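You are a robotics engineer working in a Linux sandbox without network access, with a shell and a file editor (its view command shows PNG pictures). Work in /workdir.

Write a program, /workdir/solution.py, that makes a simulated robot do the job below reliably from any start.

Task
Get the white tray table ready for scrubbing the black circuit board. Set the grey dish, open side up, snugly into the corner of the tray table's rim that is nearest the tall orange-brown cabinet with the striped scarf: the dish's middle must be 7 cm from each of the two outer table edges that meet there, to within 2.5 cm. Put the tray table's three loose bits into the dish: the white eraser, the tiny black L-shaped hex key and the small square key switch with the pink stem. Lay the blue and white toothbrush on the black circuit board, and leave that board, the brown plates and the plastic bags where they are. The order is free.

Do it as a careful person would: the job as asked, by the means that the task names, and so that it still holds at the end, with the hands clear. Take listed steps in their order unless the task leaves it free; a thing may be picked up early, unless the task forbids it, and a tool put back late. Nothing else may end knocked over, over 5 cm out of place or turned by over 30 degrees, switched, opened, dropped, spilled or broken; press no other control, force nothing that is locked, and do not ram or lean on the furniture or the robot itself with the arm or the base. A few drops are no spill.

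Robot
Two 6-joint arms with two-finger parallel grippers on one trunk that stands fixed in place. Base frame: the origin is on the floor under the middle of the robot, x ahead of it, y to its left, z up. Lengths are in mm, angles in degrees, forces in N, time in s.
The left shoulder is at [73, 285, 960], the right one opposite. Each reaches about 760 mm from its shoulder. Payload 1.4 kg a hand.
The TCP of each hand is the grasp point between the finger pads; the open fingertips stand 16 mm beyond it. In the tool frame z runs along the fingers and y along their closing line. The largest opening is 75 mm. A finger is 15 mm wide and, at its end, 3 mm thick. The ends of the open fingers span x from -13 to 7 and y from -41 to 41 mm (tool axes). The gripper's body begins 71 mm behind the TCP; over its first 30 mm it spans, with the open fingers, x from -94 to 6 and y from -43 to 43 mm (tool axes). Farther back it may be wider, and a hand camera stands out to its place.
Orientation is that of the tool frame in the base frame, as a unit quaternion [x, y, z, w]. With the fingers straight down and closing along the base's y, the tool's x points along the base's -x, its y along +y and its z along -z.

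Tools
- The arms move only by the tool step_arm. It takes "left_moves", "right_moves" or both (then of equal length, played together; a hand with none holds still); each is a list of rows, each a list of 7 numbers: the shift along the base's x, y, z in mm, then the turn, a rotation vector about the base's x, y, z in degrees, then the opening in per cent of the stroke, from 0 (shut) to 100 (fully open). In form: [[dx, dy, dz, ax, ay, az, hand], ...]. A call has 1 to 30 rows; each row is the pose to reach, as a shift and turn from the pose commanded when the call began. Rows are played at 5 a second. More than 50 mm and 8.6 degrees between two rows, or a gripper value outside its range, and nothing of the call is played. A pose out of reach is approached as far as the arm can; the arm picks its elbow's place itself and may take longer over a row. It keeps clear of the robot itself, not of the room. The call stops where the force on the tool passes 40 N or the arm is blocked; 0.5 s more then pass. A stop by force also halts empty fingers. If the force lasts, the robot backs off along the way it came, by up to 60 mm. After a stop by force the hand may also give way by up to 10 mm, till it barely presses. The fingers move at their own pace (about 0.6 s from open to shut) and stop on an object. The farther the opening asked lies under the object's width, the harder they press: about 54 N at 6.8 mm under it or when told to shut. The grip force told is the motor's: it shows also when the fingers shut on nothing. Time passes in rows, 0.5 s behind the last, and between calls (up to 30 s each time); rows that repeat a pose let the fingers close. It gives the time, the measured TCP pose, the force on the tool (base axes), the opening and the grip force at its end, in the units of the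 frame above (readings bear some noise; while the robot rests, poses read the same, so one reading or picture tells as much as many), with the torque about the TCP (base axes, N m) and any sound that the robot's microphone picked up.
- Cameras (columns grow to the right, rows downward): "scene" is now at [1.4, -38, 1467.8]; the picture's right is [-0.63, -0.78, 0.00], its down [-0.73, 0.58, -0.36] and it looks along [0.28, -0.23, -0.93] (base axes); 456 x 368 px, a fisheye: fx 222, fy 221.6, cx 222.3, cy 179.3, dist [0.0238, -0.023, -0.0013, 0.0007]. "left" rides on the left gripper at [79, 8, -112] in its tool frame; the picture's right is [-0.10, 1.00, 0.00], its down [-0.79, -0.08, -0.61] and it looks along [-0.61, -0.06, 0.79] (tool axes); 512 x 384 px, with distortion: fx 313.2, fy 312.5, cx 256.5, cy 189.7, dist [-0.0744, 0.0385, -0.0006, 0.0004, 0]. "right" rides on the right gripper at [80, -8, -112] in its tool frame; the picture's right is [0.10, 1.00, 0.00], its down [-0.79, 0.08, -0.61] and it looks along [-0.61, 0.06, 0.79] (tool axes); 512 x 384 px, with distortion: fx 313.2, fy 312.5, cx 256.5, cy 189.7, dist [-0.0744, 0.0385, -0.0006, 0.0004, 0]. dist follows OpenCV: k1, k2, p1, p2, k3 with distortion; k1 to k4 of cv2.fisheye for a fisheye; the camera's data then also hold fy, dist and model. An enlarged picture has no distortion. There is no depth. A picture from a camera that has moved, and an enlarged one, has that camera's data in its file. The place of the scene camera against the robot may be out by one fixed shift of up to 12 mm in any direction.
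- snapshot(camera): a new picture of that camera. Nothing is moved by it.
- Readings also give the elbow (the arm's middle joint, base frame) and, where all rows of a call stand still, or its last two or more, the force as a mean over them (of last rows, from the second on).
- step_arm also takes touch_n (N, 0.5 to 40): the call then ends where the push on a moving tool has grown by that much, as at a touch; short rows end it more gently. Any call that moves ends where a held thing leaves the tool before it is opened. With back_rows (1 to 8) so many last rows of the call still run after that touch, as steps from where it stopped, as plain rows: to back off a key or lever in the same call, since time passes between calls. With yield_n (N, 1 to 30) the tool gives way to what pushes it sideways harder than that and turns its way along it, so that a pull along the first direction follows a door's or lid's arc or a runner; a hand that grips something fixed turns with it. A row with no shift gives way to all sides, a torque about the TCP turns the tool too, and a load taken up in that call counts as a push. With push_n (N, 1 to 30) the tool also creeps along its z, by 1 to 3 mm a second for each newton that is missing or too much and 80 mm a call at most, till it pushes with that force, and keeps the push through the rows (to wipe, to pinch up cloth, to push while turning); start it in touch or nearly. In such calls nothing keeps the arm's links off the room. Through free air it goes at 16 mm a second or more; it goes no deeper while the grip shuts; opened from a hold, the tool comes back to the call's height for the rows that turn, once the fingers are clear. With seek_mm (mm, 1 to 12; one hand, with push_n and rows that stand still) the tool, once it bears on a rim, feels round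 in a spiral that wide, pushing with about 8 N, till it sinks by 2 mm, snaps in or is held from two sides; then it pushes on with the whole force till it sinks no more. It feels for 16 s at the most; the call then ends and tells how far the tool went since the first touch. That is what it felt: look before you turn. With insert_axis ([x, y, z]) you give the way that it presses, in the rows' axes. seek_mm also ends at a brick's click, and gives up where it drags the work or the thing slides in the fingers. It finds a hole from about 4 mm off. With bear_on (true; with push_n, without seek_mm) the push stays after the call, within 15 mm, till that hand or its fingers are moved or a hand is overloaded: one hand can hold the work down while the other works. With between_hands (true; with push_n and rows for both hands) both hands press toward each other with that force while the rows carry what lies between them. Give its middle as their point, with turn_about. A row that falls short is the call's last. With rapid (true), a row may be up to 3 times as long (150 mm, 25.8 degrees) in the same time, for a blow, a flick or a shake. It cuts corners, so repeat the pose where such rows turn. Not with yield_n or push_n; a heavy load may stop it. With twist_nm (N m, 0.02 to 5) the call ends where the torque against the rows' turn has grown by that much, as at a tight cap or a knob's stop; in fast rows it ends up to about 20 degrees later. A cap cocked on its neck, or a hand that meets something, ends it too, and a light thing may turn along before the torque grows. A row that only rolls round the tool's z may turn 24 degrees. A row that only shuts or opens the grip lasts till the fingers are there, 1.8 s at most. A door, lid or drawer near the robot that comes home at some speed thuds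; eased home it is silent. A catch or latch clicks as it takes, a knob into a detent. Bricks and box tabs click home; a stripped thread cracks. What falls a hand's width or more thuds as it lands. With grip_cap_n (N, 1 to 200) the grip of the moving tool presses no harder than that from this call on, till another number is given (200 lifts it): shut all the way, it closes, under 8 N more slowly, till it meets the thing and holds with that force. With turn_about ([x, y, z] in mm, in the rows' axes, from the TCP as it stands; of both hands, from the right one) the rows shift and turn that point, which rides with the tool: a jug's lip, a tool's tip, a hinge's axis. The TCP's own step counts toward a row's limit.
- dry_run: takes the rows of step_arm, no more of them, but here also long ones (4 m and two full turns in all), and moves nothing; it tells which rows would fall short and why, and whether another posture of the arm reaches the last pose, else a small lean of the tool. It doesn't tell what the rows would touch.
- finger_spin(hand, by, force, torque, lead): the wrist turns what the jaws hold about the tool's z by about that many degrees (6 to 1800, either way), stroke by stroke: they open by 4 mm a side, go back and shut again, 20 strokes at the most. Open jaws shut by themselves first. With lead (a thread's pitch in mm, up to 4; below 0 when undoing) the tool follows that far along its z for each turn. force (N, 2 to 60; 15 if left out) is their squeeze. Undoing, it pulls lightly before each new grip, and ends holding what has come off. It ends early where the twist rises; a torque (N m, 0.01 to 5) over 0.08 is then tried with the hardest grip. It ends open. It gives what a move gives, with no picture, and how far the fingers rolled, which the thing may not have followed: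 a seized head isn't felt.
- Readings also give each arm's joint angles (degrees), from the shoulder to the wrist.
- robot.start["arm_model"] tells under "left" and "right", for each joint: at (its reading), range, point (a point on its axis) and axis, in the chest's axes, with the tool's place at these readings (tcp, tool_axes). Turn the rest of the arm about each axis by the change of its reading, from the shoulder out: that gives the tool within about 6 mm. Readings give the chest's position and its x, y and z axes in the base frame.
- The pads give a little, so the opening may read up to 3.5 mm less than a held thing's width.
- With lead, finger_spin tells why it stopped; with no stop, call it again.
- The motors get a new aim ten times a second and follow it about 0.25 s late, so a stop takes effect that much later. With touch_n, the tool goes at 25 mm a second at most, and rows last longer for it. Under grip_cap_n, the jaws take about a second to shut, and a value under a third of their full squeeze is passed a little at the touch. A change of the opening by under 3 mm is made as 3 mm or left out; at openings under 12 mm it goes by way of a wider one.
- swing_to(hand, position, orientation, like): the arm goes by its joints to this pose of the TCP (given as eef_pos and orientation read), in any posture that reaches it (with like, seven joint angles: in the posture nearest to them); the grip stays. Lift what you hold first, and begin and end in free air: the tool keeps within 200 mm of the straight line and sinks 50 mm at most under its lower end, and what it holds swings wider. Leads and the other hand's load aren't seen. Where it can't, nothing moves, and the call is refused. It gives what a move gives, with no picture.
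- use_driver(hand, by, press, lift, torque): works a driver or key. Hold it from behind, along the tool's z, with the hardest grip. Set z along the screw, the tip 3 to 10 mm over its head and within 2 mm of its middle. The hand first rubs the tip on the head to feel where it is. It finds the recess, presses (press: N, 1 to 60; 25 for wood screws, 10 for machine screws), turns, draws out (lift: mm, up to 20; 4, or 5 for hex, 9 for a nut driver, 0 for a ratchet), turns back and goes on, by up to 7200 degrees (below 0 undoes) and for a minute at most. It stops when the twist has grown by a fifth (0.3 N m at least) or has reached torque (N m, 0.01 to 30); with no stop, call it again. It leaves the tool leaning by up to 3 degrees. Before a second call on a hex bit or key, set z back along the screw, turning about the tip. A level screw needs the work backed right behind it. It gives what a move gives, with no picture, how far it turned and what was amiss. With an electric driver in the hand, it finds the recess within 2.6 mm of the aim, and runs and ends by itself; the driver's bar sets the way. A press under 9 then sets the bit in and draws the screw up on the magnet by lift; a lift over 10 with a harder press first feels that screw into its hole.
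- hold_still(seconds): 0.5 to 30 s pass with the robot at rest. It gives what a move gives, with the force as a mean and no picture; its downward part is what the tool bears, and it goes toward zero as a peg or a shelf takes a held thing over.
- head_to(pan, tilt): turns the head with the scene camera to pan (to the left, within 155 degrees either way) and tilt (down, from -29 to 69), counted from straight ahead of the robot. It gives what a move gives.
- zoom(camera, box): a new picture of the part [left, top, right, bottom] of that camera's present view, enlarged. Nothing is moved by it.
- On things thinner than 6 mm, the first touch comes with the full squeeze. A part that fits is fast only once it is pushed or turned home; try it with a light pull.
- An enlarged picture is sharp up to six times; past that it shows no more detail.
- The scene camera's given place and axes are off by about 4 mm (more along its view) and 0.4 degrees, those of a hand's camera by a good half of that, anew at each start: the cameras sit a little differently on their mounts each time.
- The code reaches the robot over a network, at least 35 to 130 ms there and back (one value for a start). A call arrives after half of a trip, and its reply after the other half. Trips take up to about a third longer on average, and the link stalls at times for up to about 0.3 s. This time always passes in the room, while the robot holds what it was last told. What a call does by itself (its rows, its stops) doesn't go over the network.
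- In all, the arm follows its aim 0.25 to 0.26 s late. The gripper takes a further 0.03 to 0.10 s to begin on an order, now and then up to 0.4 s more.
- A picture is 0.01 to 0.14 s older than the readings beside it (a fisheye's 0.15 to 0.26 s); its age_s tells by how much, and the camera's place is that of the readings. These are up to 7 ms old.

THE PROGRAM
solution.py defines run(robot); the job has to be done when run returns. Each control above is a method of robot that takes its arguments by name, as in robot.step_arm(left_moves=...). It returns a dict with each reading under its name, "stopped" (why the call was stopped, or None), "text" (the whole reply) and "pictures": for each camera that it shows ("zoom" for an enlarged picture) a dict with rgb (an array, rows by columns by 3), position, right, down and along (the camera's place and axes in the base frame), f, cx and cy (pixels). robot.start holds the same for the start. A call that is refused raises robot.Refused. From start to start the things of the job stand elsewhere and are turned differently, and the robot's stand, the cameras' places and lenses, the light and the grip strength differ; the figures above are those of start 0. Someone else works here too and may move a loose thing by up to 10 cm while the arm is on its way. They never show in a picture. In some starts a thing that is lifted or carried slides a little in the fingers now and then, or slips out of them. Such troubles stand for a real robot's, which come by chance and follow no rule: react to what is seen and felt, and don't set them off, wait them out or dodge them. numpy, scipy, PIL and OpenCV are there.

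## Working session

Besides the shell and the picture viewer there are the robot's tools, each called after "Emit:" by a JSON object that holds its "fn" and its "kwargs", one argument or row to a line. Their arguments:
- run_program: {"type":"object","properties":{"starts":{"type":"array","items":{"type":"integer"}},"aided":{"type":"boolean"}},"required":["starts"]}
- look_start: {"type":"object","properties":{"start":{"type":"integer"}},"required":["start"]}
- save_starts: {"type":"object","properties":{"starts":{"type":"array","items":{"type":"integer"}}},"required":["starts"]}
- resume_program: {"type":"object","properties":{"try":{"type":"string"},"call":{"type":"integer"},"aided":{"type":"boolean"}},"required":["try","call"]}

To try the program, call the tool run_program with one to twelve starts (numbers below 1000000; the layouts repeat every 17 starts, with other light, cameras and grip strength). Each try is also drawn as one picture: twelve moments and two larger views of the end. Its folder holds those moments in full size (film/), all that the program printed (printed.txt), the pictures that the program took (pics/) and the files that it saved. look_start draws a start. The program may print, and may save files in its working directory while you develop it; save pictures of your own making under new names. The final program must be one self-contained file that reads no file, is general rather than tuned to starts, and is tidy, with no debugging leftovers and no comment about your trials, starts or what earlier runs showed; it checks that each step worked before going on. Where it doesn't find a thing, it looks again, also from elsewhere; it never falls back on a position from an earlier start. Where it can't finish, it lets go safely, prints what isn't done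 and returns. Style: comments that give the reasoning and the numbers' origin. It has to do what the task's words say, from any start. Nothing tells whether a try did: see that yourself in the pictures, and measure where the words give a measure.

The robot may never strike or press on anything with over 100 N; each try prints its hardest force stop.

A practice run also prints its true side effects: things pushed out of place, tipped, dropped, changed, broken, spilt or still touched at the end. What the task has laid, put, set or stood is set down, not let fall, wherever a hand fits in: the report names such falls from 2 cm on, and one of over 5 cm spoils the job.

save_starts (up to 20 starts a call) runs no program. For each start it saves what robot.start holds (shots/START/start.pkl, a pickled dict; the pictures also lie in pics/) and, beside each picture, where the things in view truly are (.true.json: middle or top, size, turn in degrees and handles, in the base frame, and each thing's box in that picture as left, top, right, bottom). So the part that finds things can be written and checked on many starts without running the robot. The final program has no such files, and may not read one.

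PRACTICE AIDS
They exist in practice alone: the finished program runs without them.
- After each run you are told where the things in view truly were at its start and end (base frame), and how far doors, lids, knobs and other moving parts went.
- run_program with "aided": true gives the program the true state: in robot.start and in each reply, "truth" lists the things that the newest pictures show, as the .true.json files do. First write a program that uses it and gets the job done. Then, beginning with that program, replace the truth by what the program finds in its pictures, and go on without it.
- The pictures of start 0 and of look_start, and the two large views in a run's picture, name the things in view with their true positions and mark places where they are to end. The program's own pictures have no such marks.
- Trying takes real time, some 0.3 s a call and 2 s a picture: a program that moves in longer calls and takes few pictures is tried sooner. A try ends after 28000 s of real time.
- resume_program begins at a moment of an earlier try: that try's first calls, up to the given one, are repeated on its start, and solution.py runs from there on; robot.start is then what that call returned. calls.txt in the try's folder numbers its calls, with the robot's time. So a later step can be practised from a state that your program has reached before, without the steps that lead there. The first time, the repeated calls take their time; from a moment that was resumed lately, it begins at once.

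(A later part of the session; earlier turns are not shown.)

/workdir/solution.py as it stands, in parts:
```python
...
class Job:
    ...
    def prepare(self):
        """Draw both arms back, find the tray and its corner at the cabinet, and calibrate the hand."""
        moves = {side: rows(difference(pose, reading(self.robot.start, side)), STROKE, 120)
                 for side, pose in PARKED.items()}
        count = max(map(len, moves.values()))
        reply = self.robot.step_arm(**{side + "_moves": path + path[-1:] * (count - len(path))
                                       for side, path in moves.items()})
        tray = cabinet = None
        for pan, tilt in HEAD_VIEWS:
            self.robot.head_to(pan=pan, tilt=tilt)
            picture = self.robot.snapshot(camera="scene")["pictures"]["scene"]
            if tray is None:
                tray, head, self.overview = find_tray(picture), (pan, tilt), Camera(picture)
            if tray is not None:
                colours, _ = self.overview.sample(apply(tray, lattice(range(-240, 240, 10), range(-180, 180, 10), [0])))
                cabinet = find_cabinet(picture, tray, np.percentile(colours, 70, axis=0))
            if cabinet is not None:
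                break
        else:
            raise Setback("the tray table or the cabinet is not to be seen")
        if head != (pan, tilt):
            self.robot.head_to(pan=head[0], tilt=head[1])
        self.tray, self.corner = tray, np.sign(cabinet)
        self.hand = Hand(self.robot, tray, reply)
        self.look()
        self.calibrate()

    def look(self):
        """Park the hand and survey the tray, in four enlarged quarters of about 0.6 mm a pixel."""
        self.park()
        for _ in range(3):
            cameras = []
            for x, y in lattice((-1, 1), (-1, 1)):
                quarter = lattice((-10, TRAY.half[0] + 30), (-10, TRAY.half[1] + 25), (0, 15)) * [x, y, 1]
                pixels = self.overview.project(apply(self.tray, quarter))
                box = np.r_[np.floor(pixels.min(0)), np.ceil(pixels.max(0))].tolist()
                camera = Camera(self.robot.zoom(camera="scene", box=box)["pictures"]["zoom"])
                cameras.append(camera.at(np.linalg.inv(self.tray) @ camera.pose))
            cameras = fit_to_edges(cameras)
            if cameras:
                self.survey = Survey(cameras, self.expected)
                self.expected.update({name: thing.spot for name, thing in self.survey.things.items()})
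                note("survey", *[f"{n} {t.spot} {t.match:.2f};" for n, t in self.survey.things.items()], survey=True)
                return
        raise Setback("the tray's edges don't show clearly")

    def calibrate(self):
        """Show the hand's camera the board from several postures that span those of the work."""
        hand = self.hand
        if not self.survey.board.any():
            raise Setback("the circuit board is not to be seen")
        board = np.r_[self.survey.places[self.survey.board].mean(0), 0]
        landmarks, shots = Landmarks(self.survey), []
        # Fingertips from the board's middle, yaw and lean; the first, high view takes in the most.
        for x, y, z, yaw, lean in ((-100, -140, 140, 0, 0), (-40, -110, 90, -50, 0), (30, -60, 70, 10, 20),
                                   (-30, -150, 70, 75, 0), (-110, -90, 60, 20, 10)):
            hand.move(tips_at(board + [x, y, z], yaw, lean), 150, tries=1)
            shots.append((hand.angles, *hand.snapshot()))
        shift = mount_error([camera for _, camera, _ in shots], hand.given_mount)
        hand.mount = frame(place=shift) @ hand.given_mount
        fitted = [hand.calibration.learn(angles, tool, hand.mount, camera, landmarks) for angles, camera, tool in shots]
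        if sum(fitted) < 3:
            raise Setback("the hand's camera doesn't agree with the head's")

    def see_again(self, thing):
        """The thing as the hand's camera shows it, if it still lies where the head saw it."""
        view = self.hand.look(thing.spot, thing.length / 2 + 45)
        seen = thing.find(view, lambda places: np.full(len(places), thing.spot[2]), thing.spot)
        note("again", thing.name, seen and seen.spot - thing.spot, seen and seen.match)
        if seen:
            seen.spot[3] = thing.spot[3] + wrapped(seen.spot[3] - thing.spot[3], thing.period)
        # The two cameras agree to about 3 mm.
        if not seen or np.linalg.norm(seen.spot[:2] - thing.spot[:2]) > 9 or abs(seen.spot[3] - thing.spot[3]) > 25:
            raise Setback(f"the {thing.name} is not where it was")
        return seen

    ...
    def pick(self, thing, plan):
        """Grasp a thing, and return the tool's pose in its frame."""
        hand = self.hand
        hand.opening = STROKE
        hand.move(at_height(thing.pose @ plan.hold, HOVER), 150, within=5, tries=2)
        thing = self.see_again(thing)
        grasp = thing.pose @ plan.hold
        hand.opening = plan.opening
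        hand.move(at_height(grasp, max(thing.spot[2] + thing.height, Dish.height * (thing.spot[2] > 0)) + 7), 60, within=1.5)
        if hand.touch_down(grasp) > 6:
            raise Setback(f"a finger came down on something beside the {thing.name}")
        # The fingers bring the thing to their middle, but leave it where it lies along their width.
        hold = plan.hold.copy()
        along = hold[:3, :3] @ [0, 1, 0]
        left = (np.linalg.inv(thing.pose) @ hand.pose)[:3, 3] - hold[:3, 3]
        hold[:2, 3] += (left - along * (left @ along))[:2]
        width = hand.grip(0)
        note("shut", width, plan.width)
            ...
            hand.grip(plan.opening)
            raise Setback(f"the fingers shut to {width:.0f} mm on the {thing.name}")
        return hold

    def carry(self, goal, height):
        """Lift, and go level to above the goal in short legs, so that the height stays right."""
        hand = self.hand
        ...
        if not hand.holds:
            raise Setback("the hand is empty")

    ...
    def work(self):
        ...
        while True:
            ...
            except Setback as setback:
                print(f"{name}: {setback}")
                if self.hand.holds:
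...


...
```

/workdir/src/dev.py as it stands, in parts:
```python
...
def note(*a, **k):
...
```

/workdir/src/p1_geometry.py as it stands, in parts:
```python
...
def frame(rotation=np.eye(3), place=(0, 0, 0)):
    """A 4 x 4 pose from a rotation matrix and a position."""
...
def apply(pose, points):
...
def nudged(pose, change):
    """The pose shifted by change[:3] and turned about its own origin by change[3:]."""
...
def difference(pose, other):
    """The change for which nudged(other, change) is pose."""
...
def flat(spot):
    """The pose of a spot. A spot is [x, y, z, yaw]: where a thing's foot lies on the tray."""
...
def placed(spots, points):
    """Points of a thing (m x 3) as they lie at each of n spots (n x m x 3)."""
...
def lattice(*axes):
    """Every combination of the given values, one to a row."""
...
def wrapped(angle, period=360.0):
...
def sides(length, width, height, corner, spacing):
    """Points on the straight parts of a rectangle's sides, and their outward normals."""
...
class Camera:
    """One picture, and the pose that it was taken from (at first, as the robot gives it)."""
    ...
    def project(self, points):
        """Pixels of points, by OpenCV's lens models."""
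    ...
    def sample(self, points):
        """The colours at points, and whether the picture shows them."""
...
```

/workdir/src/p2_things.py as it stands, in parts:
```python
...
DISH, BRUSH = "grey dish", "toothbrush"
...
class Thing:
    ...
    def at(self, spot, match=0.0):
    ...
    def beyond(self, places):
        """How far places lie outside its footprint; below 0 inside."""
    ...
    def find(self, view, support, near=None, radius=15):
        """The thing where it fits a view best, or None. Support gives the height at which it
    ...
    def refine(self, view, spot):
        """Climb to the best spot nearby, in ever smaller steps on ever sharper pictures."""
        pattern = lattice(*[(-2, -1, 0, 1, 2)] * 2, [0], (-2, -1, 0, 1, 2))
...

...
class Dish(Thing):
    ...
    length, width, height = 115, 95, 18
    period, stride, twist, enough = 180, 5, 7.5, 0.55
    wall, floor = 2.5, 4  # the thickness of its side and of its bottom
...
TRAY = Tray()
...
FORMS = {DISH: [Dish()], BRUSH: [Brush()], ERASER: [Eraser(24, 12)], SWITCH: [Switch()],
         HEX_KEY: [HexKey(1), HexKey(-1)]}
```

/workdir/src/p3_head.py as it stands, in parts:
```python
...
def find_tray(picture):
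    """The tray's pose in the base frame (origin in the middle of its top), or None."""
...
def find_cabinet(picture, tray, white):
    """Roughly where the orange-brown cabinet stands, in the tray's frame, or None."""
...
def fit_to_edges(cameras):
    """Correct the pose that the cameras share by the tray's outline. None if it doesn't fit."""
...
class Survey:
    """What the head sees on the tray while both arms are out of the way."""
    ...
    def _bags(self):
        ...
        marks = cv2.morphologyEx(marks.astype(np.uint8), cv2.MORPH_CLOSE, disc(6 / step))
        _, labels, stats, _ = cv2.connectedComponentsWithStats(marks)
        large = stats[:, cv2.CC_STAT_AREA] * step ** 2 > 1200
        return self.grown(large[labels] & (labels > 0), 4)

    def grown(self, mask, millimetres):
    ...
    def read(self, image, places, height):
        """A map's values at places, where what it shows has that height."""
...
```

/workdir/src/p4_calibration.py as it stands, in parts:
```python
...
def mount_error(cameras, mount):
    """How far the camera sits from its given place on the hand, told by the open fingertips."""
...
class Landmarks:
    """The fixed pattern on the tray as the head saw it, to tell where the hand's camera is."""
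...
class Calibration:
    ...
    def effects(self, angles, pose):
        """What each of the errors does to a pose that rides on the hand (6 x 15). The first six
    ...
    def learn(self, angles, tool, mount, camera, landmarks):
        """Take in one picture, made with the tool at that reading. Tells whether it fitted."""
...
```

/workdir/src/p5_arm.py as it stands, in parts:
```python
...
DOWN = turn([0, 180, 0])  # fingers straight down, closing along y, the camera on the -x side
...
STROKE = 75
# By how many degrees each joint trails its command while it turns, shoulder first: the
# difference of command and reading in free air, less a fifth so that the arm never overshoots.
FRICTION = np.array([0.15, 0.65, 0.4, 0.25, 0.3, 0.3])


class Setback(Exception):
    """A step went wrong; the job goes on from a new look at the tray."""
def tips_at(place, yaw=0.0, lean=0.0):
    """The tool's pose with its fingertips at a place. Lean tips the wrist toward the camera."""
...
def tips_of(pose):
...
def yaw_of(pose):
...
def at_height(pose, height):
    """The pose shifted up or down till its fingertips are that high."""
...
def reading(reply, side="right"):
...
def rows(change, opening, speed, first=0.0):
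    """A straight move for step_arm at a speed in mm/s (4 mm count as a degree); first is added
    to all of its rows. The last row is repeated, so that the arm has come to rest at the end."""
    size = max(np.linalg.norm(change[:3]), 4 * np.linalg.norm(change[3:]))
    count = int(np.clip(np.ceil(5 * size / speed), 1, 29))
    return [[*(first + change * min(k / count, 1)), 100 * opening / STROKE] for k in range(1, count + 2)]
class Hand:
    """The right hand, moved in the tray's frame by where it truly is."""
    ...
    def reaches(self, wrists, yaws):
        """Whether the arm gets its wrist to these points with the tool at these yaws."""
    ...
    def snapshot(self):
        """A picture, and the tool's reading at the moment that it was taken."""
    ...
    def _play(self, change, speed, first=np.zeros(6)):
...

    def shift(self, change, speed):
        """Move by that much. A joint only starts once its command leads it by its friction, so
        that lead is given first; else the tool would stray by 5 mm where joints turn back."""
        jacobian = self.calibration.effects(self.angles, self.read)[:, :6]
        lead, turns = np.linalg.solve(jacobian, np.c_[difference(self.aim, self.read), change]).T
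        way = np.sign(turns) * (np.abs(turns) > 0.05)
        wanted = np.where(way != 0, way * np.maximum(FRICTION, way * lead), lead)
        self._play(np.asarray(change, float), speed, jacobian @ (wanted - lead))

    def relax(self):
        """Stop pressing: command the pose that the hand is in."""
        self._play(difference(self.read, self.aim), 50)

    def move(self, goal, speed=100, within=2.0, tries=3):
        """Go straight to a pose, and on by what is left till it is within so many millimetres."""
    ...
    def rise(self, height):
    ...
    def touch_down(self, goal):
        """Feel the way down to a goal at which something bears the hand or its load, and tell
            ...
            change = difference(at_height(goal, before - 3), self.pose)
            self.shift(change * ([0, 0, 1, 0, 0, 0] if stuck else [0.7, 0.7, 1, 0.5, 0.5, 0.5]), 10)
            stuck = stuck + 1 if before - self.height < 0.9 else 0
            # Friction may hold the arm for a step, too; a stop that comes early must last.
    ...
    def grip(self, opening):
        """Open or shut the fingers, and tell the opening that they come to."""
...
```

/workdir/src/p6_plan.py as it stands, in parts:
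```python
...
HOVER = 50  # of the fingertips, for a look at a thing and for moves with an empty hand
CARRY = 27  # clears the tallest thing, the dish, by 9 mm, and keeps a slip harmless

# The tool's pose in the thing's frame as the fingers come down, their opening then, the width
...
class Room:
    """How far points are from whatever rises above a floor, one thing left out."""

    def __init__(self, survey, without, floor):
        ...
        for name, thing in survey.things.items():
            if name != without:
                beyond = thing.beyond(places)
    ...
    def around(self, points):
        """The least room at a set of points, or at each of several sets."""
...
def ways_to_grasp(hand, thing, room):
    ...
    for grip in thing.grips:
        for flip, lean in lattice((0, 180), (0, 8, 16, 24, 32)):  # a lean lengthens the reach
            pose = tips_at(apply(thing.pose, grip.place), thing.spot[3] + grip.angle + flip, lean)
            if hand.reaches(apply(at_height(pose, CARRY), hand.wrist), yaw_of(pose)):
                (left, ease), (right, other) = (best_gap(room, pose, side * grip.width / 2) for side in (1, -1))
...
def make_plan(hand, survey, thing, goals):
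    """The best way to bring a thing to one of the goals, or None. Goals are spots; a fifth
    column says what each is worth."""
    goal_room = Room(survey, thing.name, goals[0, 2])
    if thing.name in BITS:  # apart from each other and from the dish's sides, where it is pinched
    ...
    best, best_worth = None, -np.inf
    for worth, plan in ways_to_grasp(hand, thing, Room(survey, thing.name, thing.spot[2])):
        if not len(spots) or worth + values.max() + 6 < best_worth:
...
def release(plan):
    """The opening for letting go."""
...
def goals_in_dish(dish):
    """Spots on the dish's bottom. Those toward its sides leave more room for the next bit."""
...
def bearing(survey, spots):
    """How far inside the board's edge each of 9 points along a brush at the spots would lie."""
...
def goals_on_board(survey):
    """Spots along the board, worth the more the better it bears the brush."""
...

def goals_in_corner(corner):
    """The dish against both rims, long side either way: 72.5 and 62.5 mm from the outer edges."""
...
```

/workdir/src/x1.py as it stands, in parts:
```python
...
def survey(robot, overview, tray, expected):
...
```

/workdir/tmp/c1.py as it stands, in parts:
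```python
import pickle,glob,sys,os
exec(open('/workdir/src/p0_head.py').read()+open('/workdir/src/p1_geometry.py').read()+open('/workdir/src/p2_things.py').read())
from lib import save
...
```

View /workdir/tmp/a.png

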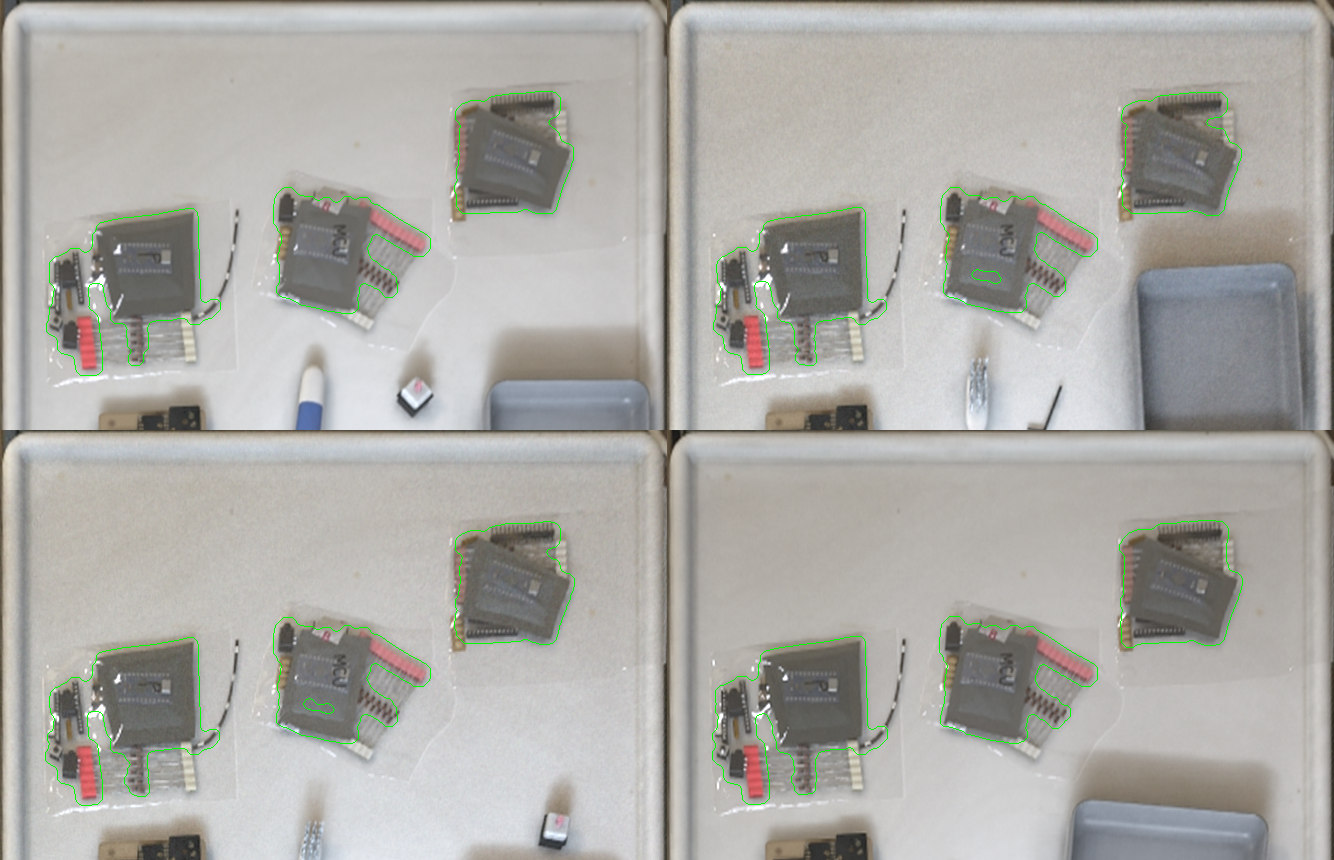

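```bash
cd /workdir && cat > tmp/ed.py <<'E'
def sub(f,a,b):
    s=open('/workdir/src/'+f).read(); assert s.count(a)==1,(f,a,s.count(a)); open('/workdir/src/'+f,'w').write(s.replace(a,b))
E
cd tmp; python - <<'E'
from ed import sub
sub('p2_things.py','180, 5, 7.5, 0.55','180, 5, 7.5, 0.64')
sub('p3_head.py','''        _, labels, stats, _ = cv2.connectedComponentsWithStats(marks)
        large = stats[:, cv2.CC_STAT_AREA] * step ** 2 > 1200
        return self.grown(large[labels] & (labels > 0), 4)
''','''        bags = np.zeros_like(marks)
        for outline in cv2.findContours(marks, cv2.RETR_EXTERNAL, cv2.CHAIN_APPROX_SIMPLE)[0]:
            if cv2.contourArea(outline) * step ** 2 > 1200:
                cv2.fillConvexPoly(bags, cv2.convexHull(outline), 1)
        return self.grown(bags > 0, 6)
''')
sub('p5_arm.py','''# By how many degrees each joint trails its command while it turns, shoulder first: the
# difference of command and reading in free air, less a fifth so that the arm never overshoots.
FRICTION = np.array([0.15, 0.65, 0.4, 0.25, 0.3, 0.3])
''','''# By how many degrees each joint trails its command while it turns, shoulder first: the
# difference of command and reading in free air.
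FRICTION = np.array([0.17, 0.72, 0.3, 0.2, 0.25, 0.3])
''')
sub('p5_arm.py','''    """A straight move for step_arm at a speed in mm/s (4 mm count as a degree); first is added
    to all of its rows. The last row is repeated, so that the arm has come to rest at the end."""
    size = max(np.linalg.norm(change[:3]), 4 * np.linalg.norm(change[3:]))
''','''    """A straight move for step_arm at a speed in mm/s (a degree counts as 5 mm); first is added
    to all of its rows. The last row is repeated, so that the arm has come to rest at the end."""
    size = max(np.linalg.norm(change[:3]), 5 * np.linalg.norm(change[3:]))
''')
sub('p5_arm.py','''    def shift(self, change, speed):
        """Move by that much. A joint only starts once its command leads it by its friction, so
        that lead is given first; else the tool would stray by 5 mm where joints turn back."""
        jacobian = self.calibration.effects(self.angles, self.read)[:, :6]
        lead, turns = np.linalg.solve(jacobian, np.c_[difference(self.aim, self.read), change]).T
        way = np.sign(turns) * (np.abs(turns) > 0.05)
        wanted = np.where(way != 0, way * np.maximum(FRICTION, way * lead), lead)
        self._play(np.asarray(change, float), speed, jacobian @ (wanted - lead))

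    def relax(self):
        """Stop pressing: command the pose that the hand is in."""
        self._play(difference(self.read, self.aim), 50)
''','''    def shift(self, change, speed, press=False):
        """Move by that much. A joint only starts once its command leads it by its friction, so
        that lead is given first; else the tool would stray by 10 mm where joints turn back.
        To press, a greater lead is kept, and so the push grows from step to step."""
        jacobian = self.calibration.effects(self.angles, self.read)[:, :6]
        lead, turns = np.linalg.solve(jacobian, np.c_[difference(self.aim, self.read), change]).T
        way = np.sign(turns) * (np.abs(turns) > 0.05)
        wanted = np.where(way != 0, way * np.maximum(FRICTION, way * lead * press), lead)
        self._play(np.asarray(change, float), speed, jacobian @ (wanted - lead))

    def let_go(self, opening):
        """Open the fingers. First they stop pressing, or they would drag what is under them."""
        self._play(difference(self.read, self.aim), 50)
        self.shift([0, 0, 1.5, 0, 0, 0], 10)
        self.grip(opening)
''')
sub('p5_arm.py','''            self.shift(change * ([0, 0, 1, 0, 0, 0] if stuck else [0.7, 0.7, 1, 0.5, 0.5, 0.5]), 10)
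''','''            self.shift(change * ([0, 0, 1, 0, 0, 0] if stuck else [0.7, 0.7, 1, 0.5, 0.5, 0.5]), 10, press=True)
''')
sub('p6_plan.py','''CARRY = 27  # clears the tallest thing, the dish, by 9 mm, and keeps a slip harmless
''','''CARRY = 31  # clears the tallest thing, the dish, by 13 mm, and keeps a slip harmless
''')
sub('p6_plan.py','''        for flip, lean in lattice((0, 180), (0, 8, 16, 24, 32)):  # a lean lengthens the reach
            pose = tips_at(apply(thing.pose, grip.place), thing.spot[3] + grip.angle + flip, lean)
''','''        # A lean lengthens the reach; the fingertips then touch with a corner, 5 mm from their middle.
        for flip, lean in lattice((0, 180), (0, 8, 16, 24, 32, 40)):
            place = apply(thing.pose, grip.place) + [0, 0, 5 * np.sin(np.radians(lean))]
            pose = tips_at(place, thing.spot[3] + grip.angle + flip, lean)
''')
sub('p6_plan.py','''def goals_in_corner(corner):''','''def way_is_clear(survey, goal):
    """Whether the dish can go straight to a goal without being lifted over anything."""
    spot = survey.things[DISH].spot
    way = np.r_[goal[:3] - spot[:3], wrapped(goal[3] - spot[3], Dish.period)]
    # Its outline is drawn in, since it may touch the rim; what lies in the dish goes along.
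    outline = sides(Dish.length - 16, Dish.width - 16, 0, 0, 5)[0]
    inside = [name for name, thing in survey.things.items() if survey.things[DISH].beyond(thing.spot) < 0]
    return Room(survey, inside, 0).around(placed(spot + np.linspace(0, way, 30), outline)).min() > 0


def goals_in_corner(corner):''')
sub('p6_plan.py','''one thing left out.''','''the named things left out.''')
sub('p6_plan.py','if name != without:','if name not in without:')
sub('p6_plan.py','Room(survey, thing.name, goals[0, 2])','Room(survey, [thing.name], goals[0, 2])')
sub('p6_plan.py','Room(survey, thing.name, thing.spot[2])','Room(survey, [thing.name], thing.spot[2])')
E
cat > ../src/p7_job.py <<'E'

# ----------------------------------------------------------------- the job

# Each hand drawn back in front of its shoulder, where it hides nothing of the tray from the head.
PARKED = {"left": frame(DOWN, (280, 260, 960)), "right": frame(DOWN, (280, -335, 1000))}
HEAD_VIEWS = ((0, 55), (-30, 55), (30, 55), (-80, 45), (80, 45))  # pan and tilt
ATTEMPTS = 8  # for each thing
# The dish goes last: a bit may lie in the corner, and setting bits down shifts it a little.
ORDER = (*BITS, BRUSH, DISH)


class Job:
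    def __init__(self, robot):
        self.robot = robot
        self.overview = self.tray = self.corner = self.hand = self.survey = None
        self.expected = {}  # where each thing was last seen or set down

    # --- looking

    def prepare(self):
        """Draw both arms back, find the tray and its corner at the cabinet, and calibrate the hand."""
        moves = {side: rows(difference(pose, reading(self.robot.start, side)), STROKE, 120)
                 for side, pose in PARKED.items()}
        count = max(map(len, moves.values()))
        reply = self.robot.step_arm(**{side + "_moves": path + path[-1:] * (count - len(path))
                                       for side, path in moves.items()})
        tray = cabinet = None
        for pan, tilt in HEAD_VIEWS:
            self.robot.head_to(pan=pan, tilt=tilt)
            picture = self.robot.snapshot(camera="scene")["pictures"]["scene"]
            if tray is None:
                tray, head, self.overview = find_tray(picture), (pan, tilt), Camera(picture)
            if tray is not None:
                colours, _ = self.overview.sample(apply(tray, lattice(range(-240, 240, 10), range(-180, 180, 10), [0])))
                cabinet = find_cabinet(picture, tray, np.percentile(colours, 70, axis=0))
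            if cabinet is not None:
                break
        else:
            raise Setback("the tray table or the cabinet is not to be seen")
        if head != (pan, tilt):
            self.robot.head_to(pan=head[0], tilt=head[1])
        self.tray, self.corner = tray, np.sign(cabinet)
        self.hand = Hand(self.robot, tray, reply)
        self.look()
        self.calibrate()

    def look(self):
        """Park the hand and survey the tray, in four enlarged quarters of about 0.6 mm a pixel."""
        self.park()
        for _ in range(3):
            cameras = []
            for x, y in lattice((-1, 1), (-1, 1)):
                quarter = lattice((-10, TRAY.half[0] + 30), (-10, TRAY.half[1] + 25), (0, 15)) * [x, y, 1]
                pixels = self.overview.project(apply(self.tray, quarter))
                box = np.r_[np.floor(pixels.min(0)), np.ceil(pixels.max(0))].tolist()
                camera = Camera(self.robot.zoom(camera="scene", box=box)["pictures"]["zoom"])
                cameras.append(camera.at(np.linalg.inv(self.tray) @ camera.pose))
            cameras = fit_to_edges(cameras)
            if cameras:
                self.survey = Survey(cameras, self.expected, self.survey and self.survey.bags)
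                note("survey", *[f"{n} {t.spot} {t.match:.2f};" for n, t in self.survey.things.items()], survey=True)
                return
        raise Setback("the tray's edges don't show clearly")

    def search(self):
        """Look with the hand's camera for what the head doesn't see, as behind a side of the dish."""
        hand, things = self.hand, self.survey.things
        # The camera looks down from 80 mm behind the fingers, here from the near and the right side.
        views = [tips_at([x, y, 70], yaw) for x, y, yaw in lattice(range(-180, 121, 75), range(-140, 141, 70), (0, 80))]
        views = [pose for pose in views if hand.reaches(apply(pose, hand.wrist), yaw_of(pose))]
        for name in FORMS:
            last = self.expected.get(name, np.zeros(4))
            views.sort(key=lambda pose: np.linalg.norm(tips_of(pose)[:2] - last[:2]) - yaw_of(pose) / 2)
            for pose in views[:16]:
                if name in things:
                    break
                hand.move(pose, 150, tries=1)
                self.survey.search(name, hand.look(tips_of(pose), 100), self.expected.get(name))
                note("search", name, tips_of(pose), yaw_of(pose), name in things and (things[name].spot, things[name].match))
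        self.expected.update({name: thing.spot for name, thing in things.items()})

    def calibrate(self):
        """Show the hand's camera the board from several postures that span those of the work."""
        hand = self.hand
        if not self.survey.board.any():
            raise Setback("the circuit board is not to be seen")
        board = np.r_[self.survey.places[self.survey.board].mean(0), 0]
        landmarks, shots = Landmarks(self.survey), []
        # Fingertips from the board's middle, yaw and lean; the first, high view takes in the most.
        for x, y, z, yaw, lean in ((-100, -140, 140, 0, 0), (-40, -110, 90, -50, 0), (30, -60, 70, 10, 20),
                                   (-30, -150, 70, 75, 0), (-110, -90, 60, 20, 10)):
            hand.move(tips_at(board + [x, y, z], yaw, lean), 150, tries=1)
            shots.append((hand.angles, *hand.snapshot()))
        shift = mount_error([camera for _, camera, _ in shots], hand.given_mount)
        hand.mount = frame(place=shift) @ hand.given_mount
        fitted = [hand.calibration.learn(angles, tool, hand.mount, camera, landmarks) for angles, camera, tool in shots]
        if sum(fitted) < 3:
            raise Setback("the hand's camera doesn't agree with the head's")

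    def see_again(self, thing):
        """The thing as the hand's camera shows it, if it still lies where the head saw it."""
        view = self.hand.look(thing.spot, thing.length + 45)
        seen = thing.find(view, lambda places: np.full(len(places), thing.spot[2]), thing.spot, thing.length / 4 + 12)
        note("again", thing.name, seen and seen.spot - thing.spot, seen and seen.match)
        if seen:
            seen.spot[3] = thing.spot[3] + wrapped(seen.spot[3] - thing.spot[3], thing.period)
        # The two cameras agree to about 3 mm.
        if not seen or np.linalg.norm(seen.spot[:2] - thing.spot[:2]) > 9 or abs(seen.spot[3] - thing.spot[3]) > 25:
            raise Setback("it is not where it was")
        return seen

    # --- what is wanted

    def is_done(self, name):
        things = self.survey.things if self.survey else {}
        if name not in things:
            return False
        spot = things[name].spot
        if name == BRUSH:
            return bearing(self.survey, spot)[0, 2:-2].min() > 5
        if name == DISH:
            goals = goals_in_corner(self.corner)
            return ((np.abs(goals[:, :2] - spot[:2]).max(1) < 5) & (np.abs(wrapped(goals[:, 3] - spot[3])) < 4)).any()
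        return DISH in things and things[DISH].beyond(spot) < -5

    def plan(self, name):
        things = self.survey.things
        if name not in things or (name in BITS and DISH not in things) or not self.survey.board.any():
            return None
        if name == DISH:
            goals = np.array([goal for goal in goals_in_corner(self.corner) if way_is_clear(self.survey, goal)])
        else:
            goals = goals_on_board(self.survey) if name == BRUSH else goals_in_dish(things[DISH])
        return make_plan(self.hand, self.survey, things[name], goals) if len(goals) else None

    # --- moving things

    def park(self):
        hand = self.hand
        hand.rise(HOVER)
        hand.opening = STROKE
        if np.abs(difference(hand.from_base @ PARKED["right"], hand.read)).max() > 20:
            hand.shift(difference(hand.from_base @ PARKED["right"], hand.read), 150)

    def pick(self, thing, plan):
        """Grasp a thing, and return the tool's pose in its frame."""
        hand = self.hand
        hand.move(at_height(thing.pose @ plan.hold, HOVER), 150, within=5, tries=2)
        thing = self.see_again(thing)
        grasp = thing.pose @ plan.hold
        hand.opening = plan.opening
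        hand.move(at_height(grasp, max(thing.spot[2] + thing.height, Dish.height * (thing.spot[2] > 0)) + 7), 60, within=1.5)
        if hand.touch_down(grasp) > 6:
            raise Setback("a finger came down on something")
        # The fingers bring the thing to their middle, but leave it where it lies along their width.
        hold = plan.hold.copy()
        along = hold[:3, :3] @ [0, 1, 0]
        left = (np.linalg.inv(thing.pose) @ hand.pose)[:3, 3] - hold[:3, 3]
        hold[:2, 3] += (left - along * (left @ along))[:2]
        width = hand.grip(0)
        note("shut", width, plan.width)
        if not hand.holds or not plan.width - 8 < width < plan.width + 5:
            hand.let_go(plan.opening)
            raise Setback(f"the fingers shut to {width:.0f} mm")
        return hold

    def carry(self, goal, height):
        """Lift, and go level to above the goal in short legs, so that the height stays right."""
        hand = self.hand
        hand.rise(height)
        goal = at_height(goal, height)
        left = difference(goal, hand.pose)
        legs = int(np.ceil(max(np.linalg.norm(left[:3]) / 60, np.linalg.norm(left[3:]) / 35)))
        for leg in range(legs - 1, 0, -1):
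            hand.move(nudged(goal, -left * leg / legs), 80, tries=1)
        hand.move(goal, 80)
        if not hand.holds:
            raise Setback("the hand is empty")

    def transfer(self, thing, plan):
        hand, name = self.hand, thing.name
        note("plan", name, tips_of(thing.pose @ plan.hold), yaw_of(thing.pose @ plan.hold), np.degrees(np.arccos(min(1, -plan.hold[2, 2]))), plan.opening, plan.goal)
        hold = self.pick(thing, plan)
        origin, goal = hand.pose, flat(plan.goal) @ hold
        height = Dish.floor + 8 if name == DISH else CARRY
        try:
            if name == DISH:  # it comes down short of the rim, and slides home
                goal = frame(place=(*(-6 * self.corner), 0)) @ goal
            self.carry(goal, height)
            if hand.touch_down(goal) > 7:
                raise Setback("it came down on something")
            if name == DISH:
                hand.shift(np.r_[12 * self.corner, 0, 0, 0.5, 0][[0, 1, 2, 3, 3, 3]], 10)
            self.expected[name] = plan.goal
        except Setback:
            self.expected[name] = np.r_[tips_of(hand.pose), 0]
            hand.grip(0)
            if hand.holds:  # the place that it came from is known to be free
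                self.carry(origin, height)
                hand.touch_down(origin)
                self.expected[name] = thing.spot
            raise
        finally:
            hand.let_go(release(plan))

    def work(self):
        """Look, move the first thing that isn't right, and look again, till all is done."""
        attempts = Counter()
        while True:
            self.look()
            self.search()
            for name in ORDER:
                plan = not self.is_done(name) and attempts[name] < ATTEMPTS and self.plan(name)
                if plan:
                    break
            else:
                return
            attempts[name] += 1
            try:
                self.transfer(self.survey.things[name], plan)
            except Setback as setback:
                print(f"{name}: {setback}")


def run(robot):
    job = Job(robot)
    try:
        job.prepare()
        job.work()
        job.park()
    except (Setback, robot.Refused) as trouble:
        print(f"Stopped: {trouble}")
    left = [name for name in ORDER if not job.is_done(name)]
    print("Not done: " + ", ".join(left) if left else "All done.")
E
python - <<'E'
from ed import sub
sub('p7_job.py','np.r_[12 * self.corner, 0, 0, 0.5, 0][[0, 1, 2, 3, 3, 3]]','np.r_[12 * self.corner, 0, 0, 0, 0]')
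E
cd ..; ./build.sh dev.py; python -c "import solution"; cat tmp/d5.py | head -30
```

```text
from d0 import *
class R: pass
ims=[]
for d in RUNS[int(sys.argv[1])::2]:
    L,T,o=load(d); tray=frame(place=o); r=R(); r.start=L[0][1]
    job=Job(r); job.tray=tray; job.corner=np.array([-1,-1]); job.hand=Hand(r,tray,r.start); t0=time.time()
    job.survey=sv=Survey(tiles(L,tray),{th:truth(T,th,o) for th in FORMS}); out=f'{d[-7:]} {time.time()-t0:.1f}s'
    im=show(sv.view)[::-1,::-1].copy()
    for m,c in((sv.board,(255,0,0)),(sv.bags,(0,160,0))): cv2.drawContours(im,cv2.findContours(m.astype(np.uint8),cv2.RETR_LIST,cv2.CHAIN_APPROX_NONE)[0],-1,c,1)
    def poly(P,c): cv2.polylines(im,[cv2.convexHull(sv.view.pixels(P).round().astype(np.int32))],True,c,2)
    for n in (*BITS,BRUSH,DISH):
        t0=time.time(); p=job.plan(n); th=sv.things[n]
        if not p: out+=' | none'; continue
        out+=f' | {th.match:.2f} yaw {yaw_of(th.pose@p.hold):.0f}>{yaw_of(flat(p.goal)@p.hold):.0f} lean {np.degrees(np.arccos(-p.hold[2,2])):.0f} gap {p.opening-p.width:.0f} {time.time()-t0:.1f}s'
        for s in (1,-1): poly(apply(th.pose@p.hold,finger(s*p.opening/2)[:16]),(255,0,255)); poly(apply(flat(p.goal)@p.hold,finger(s*release(p)/2)[:16]),(0,200,200))
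        poly(apply(flat(p.goal),sides(th.length,th.width,0,0,50)[0]),(255,200,0))
        if n!=DISH: sv.things[n]=th.at(p.goal)
    print(out); ims.append(cv2.resize(im[::-1,::-1][150:],None,fx=.7,fy=.7,interpolation=cv2.INTER_AREA))
save(f'a{sys.argv[1]}.png',np.vstack([np.hstack(ims[:3]),np.hstack(ims[3:])]))
```

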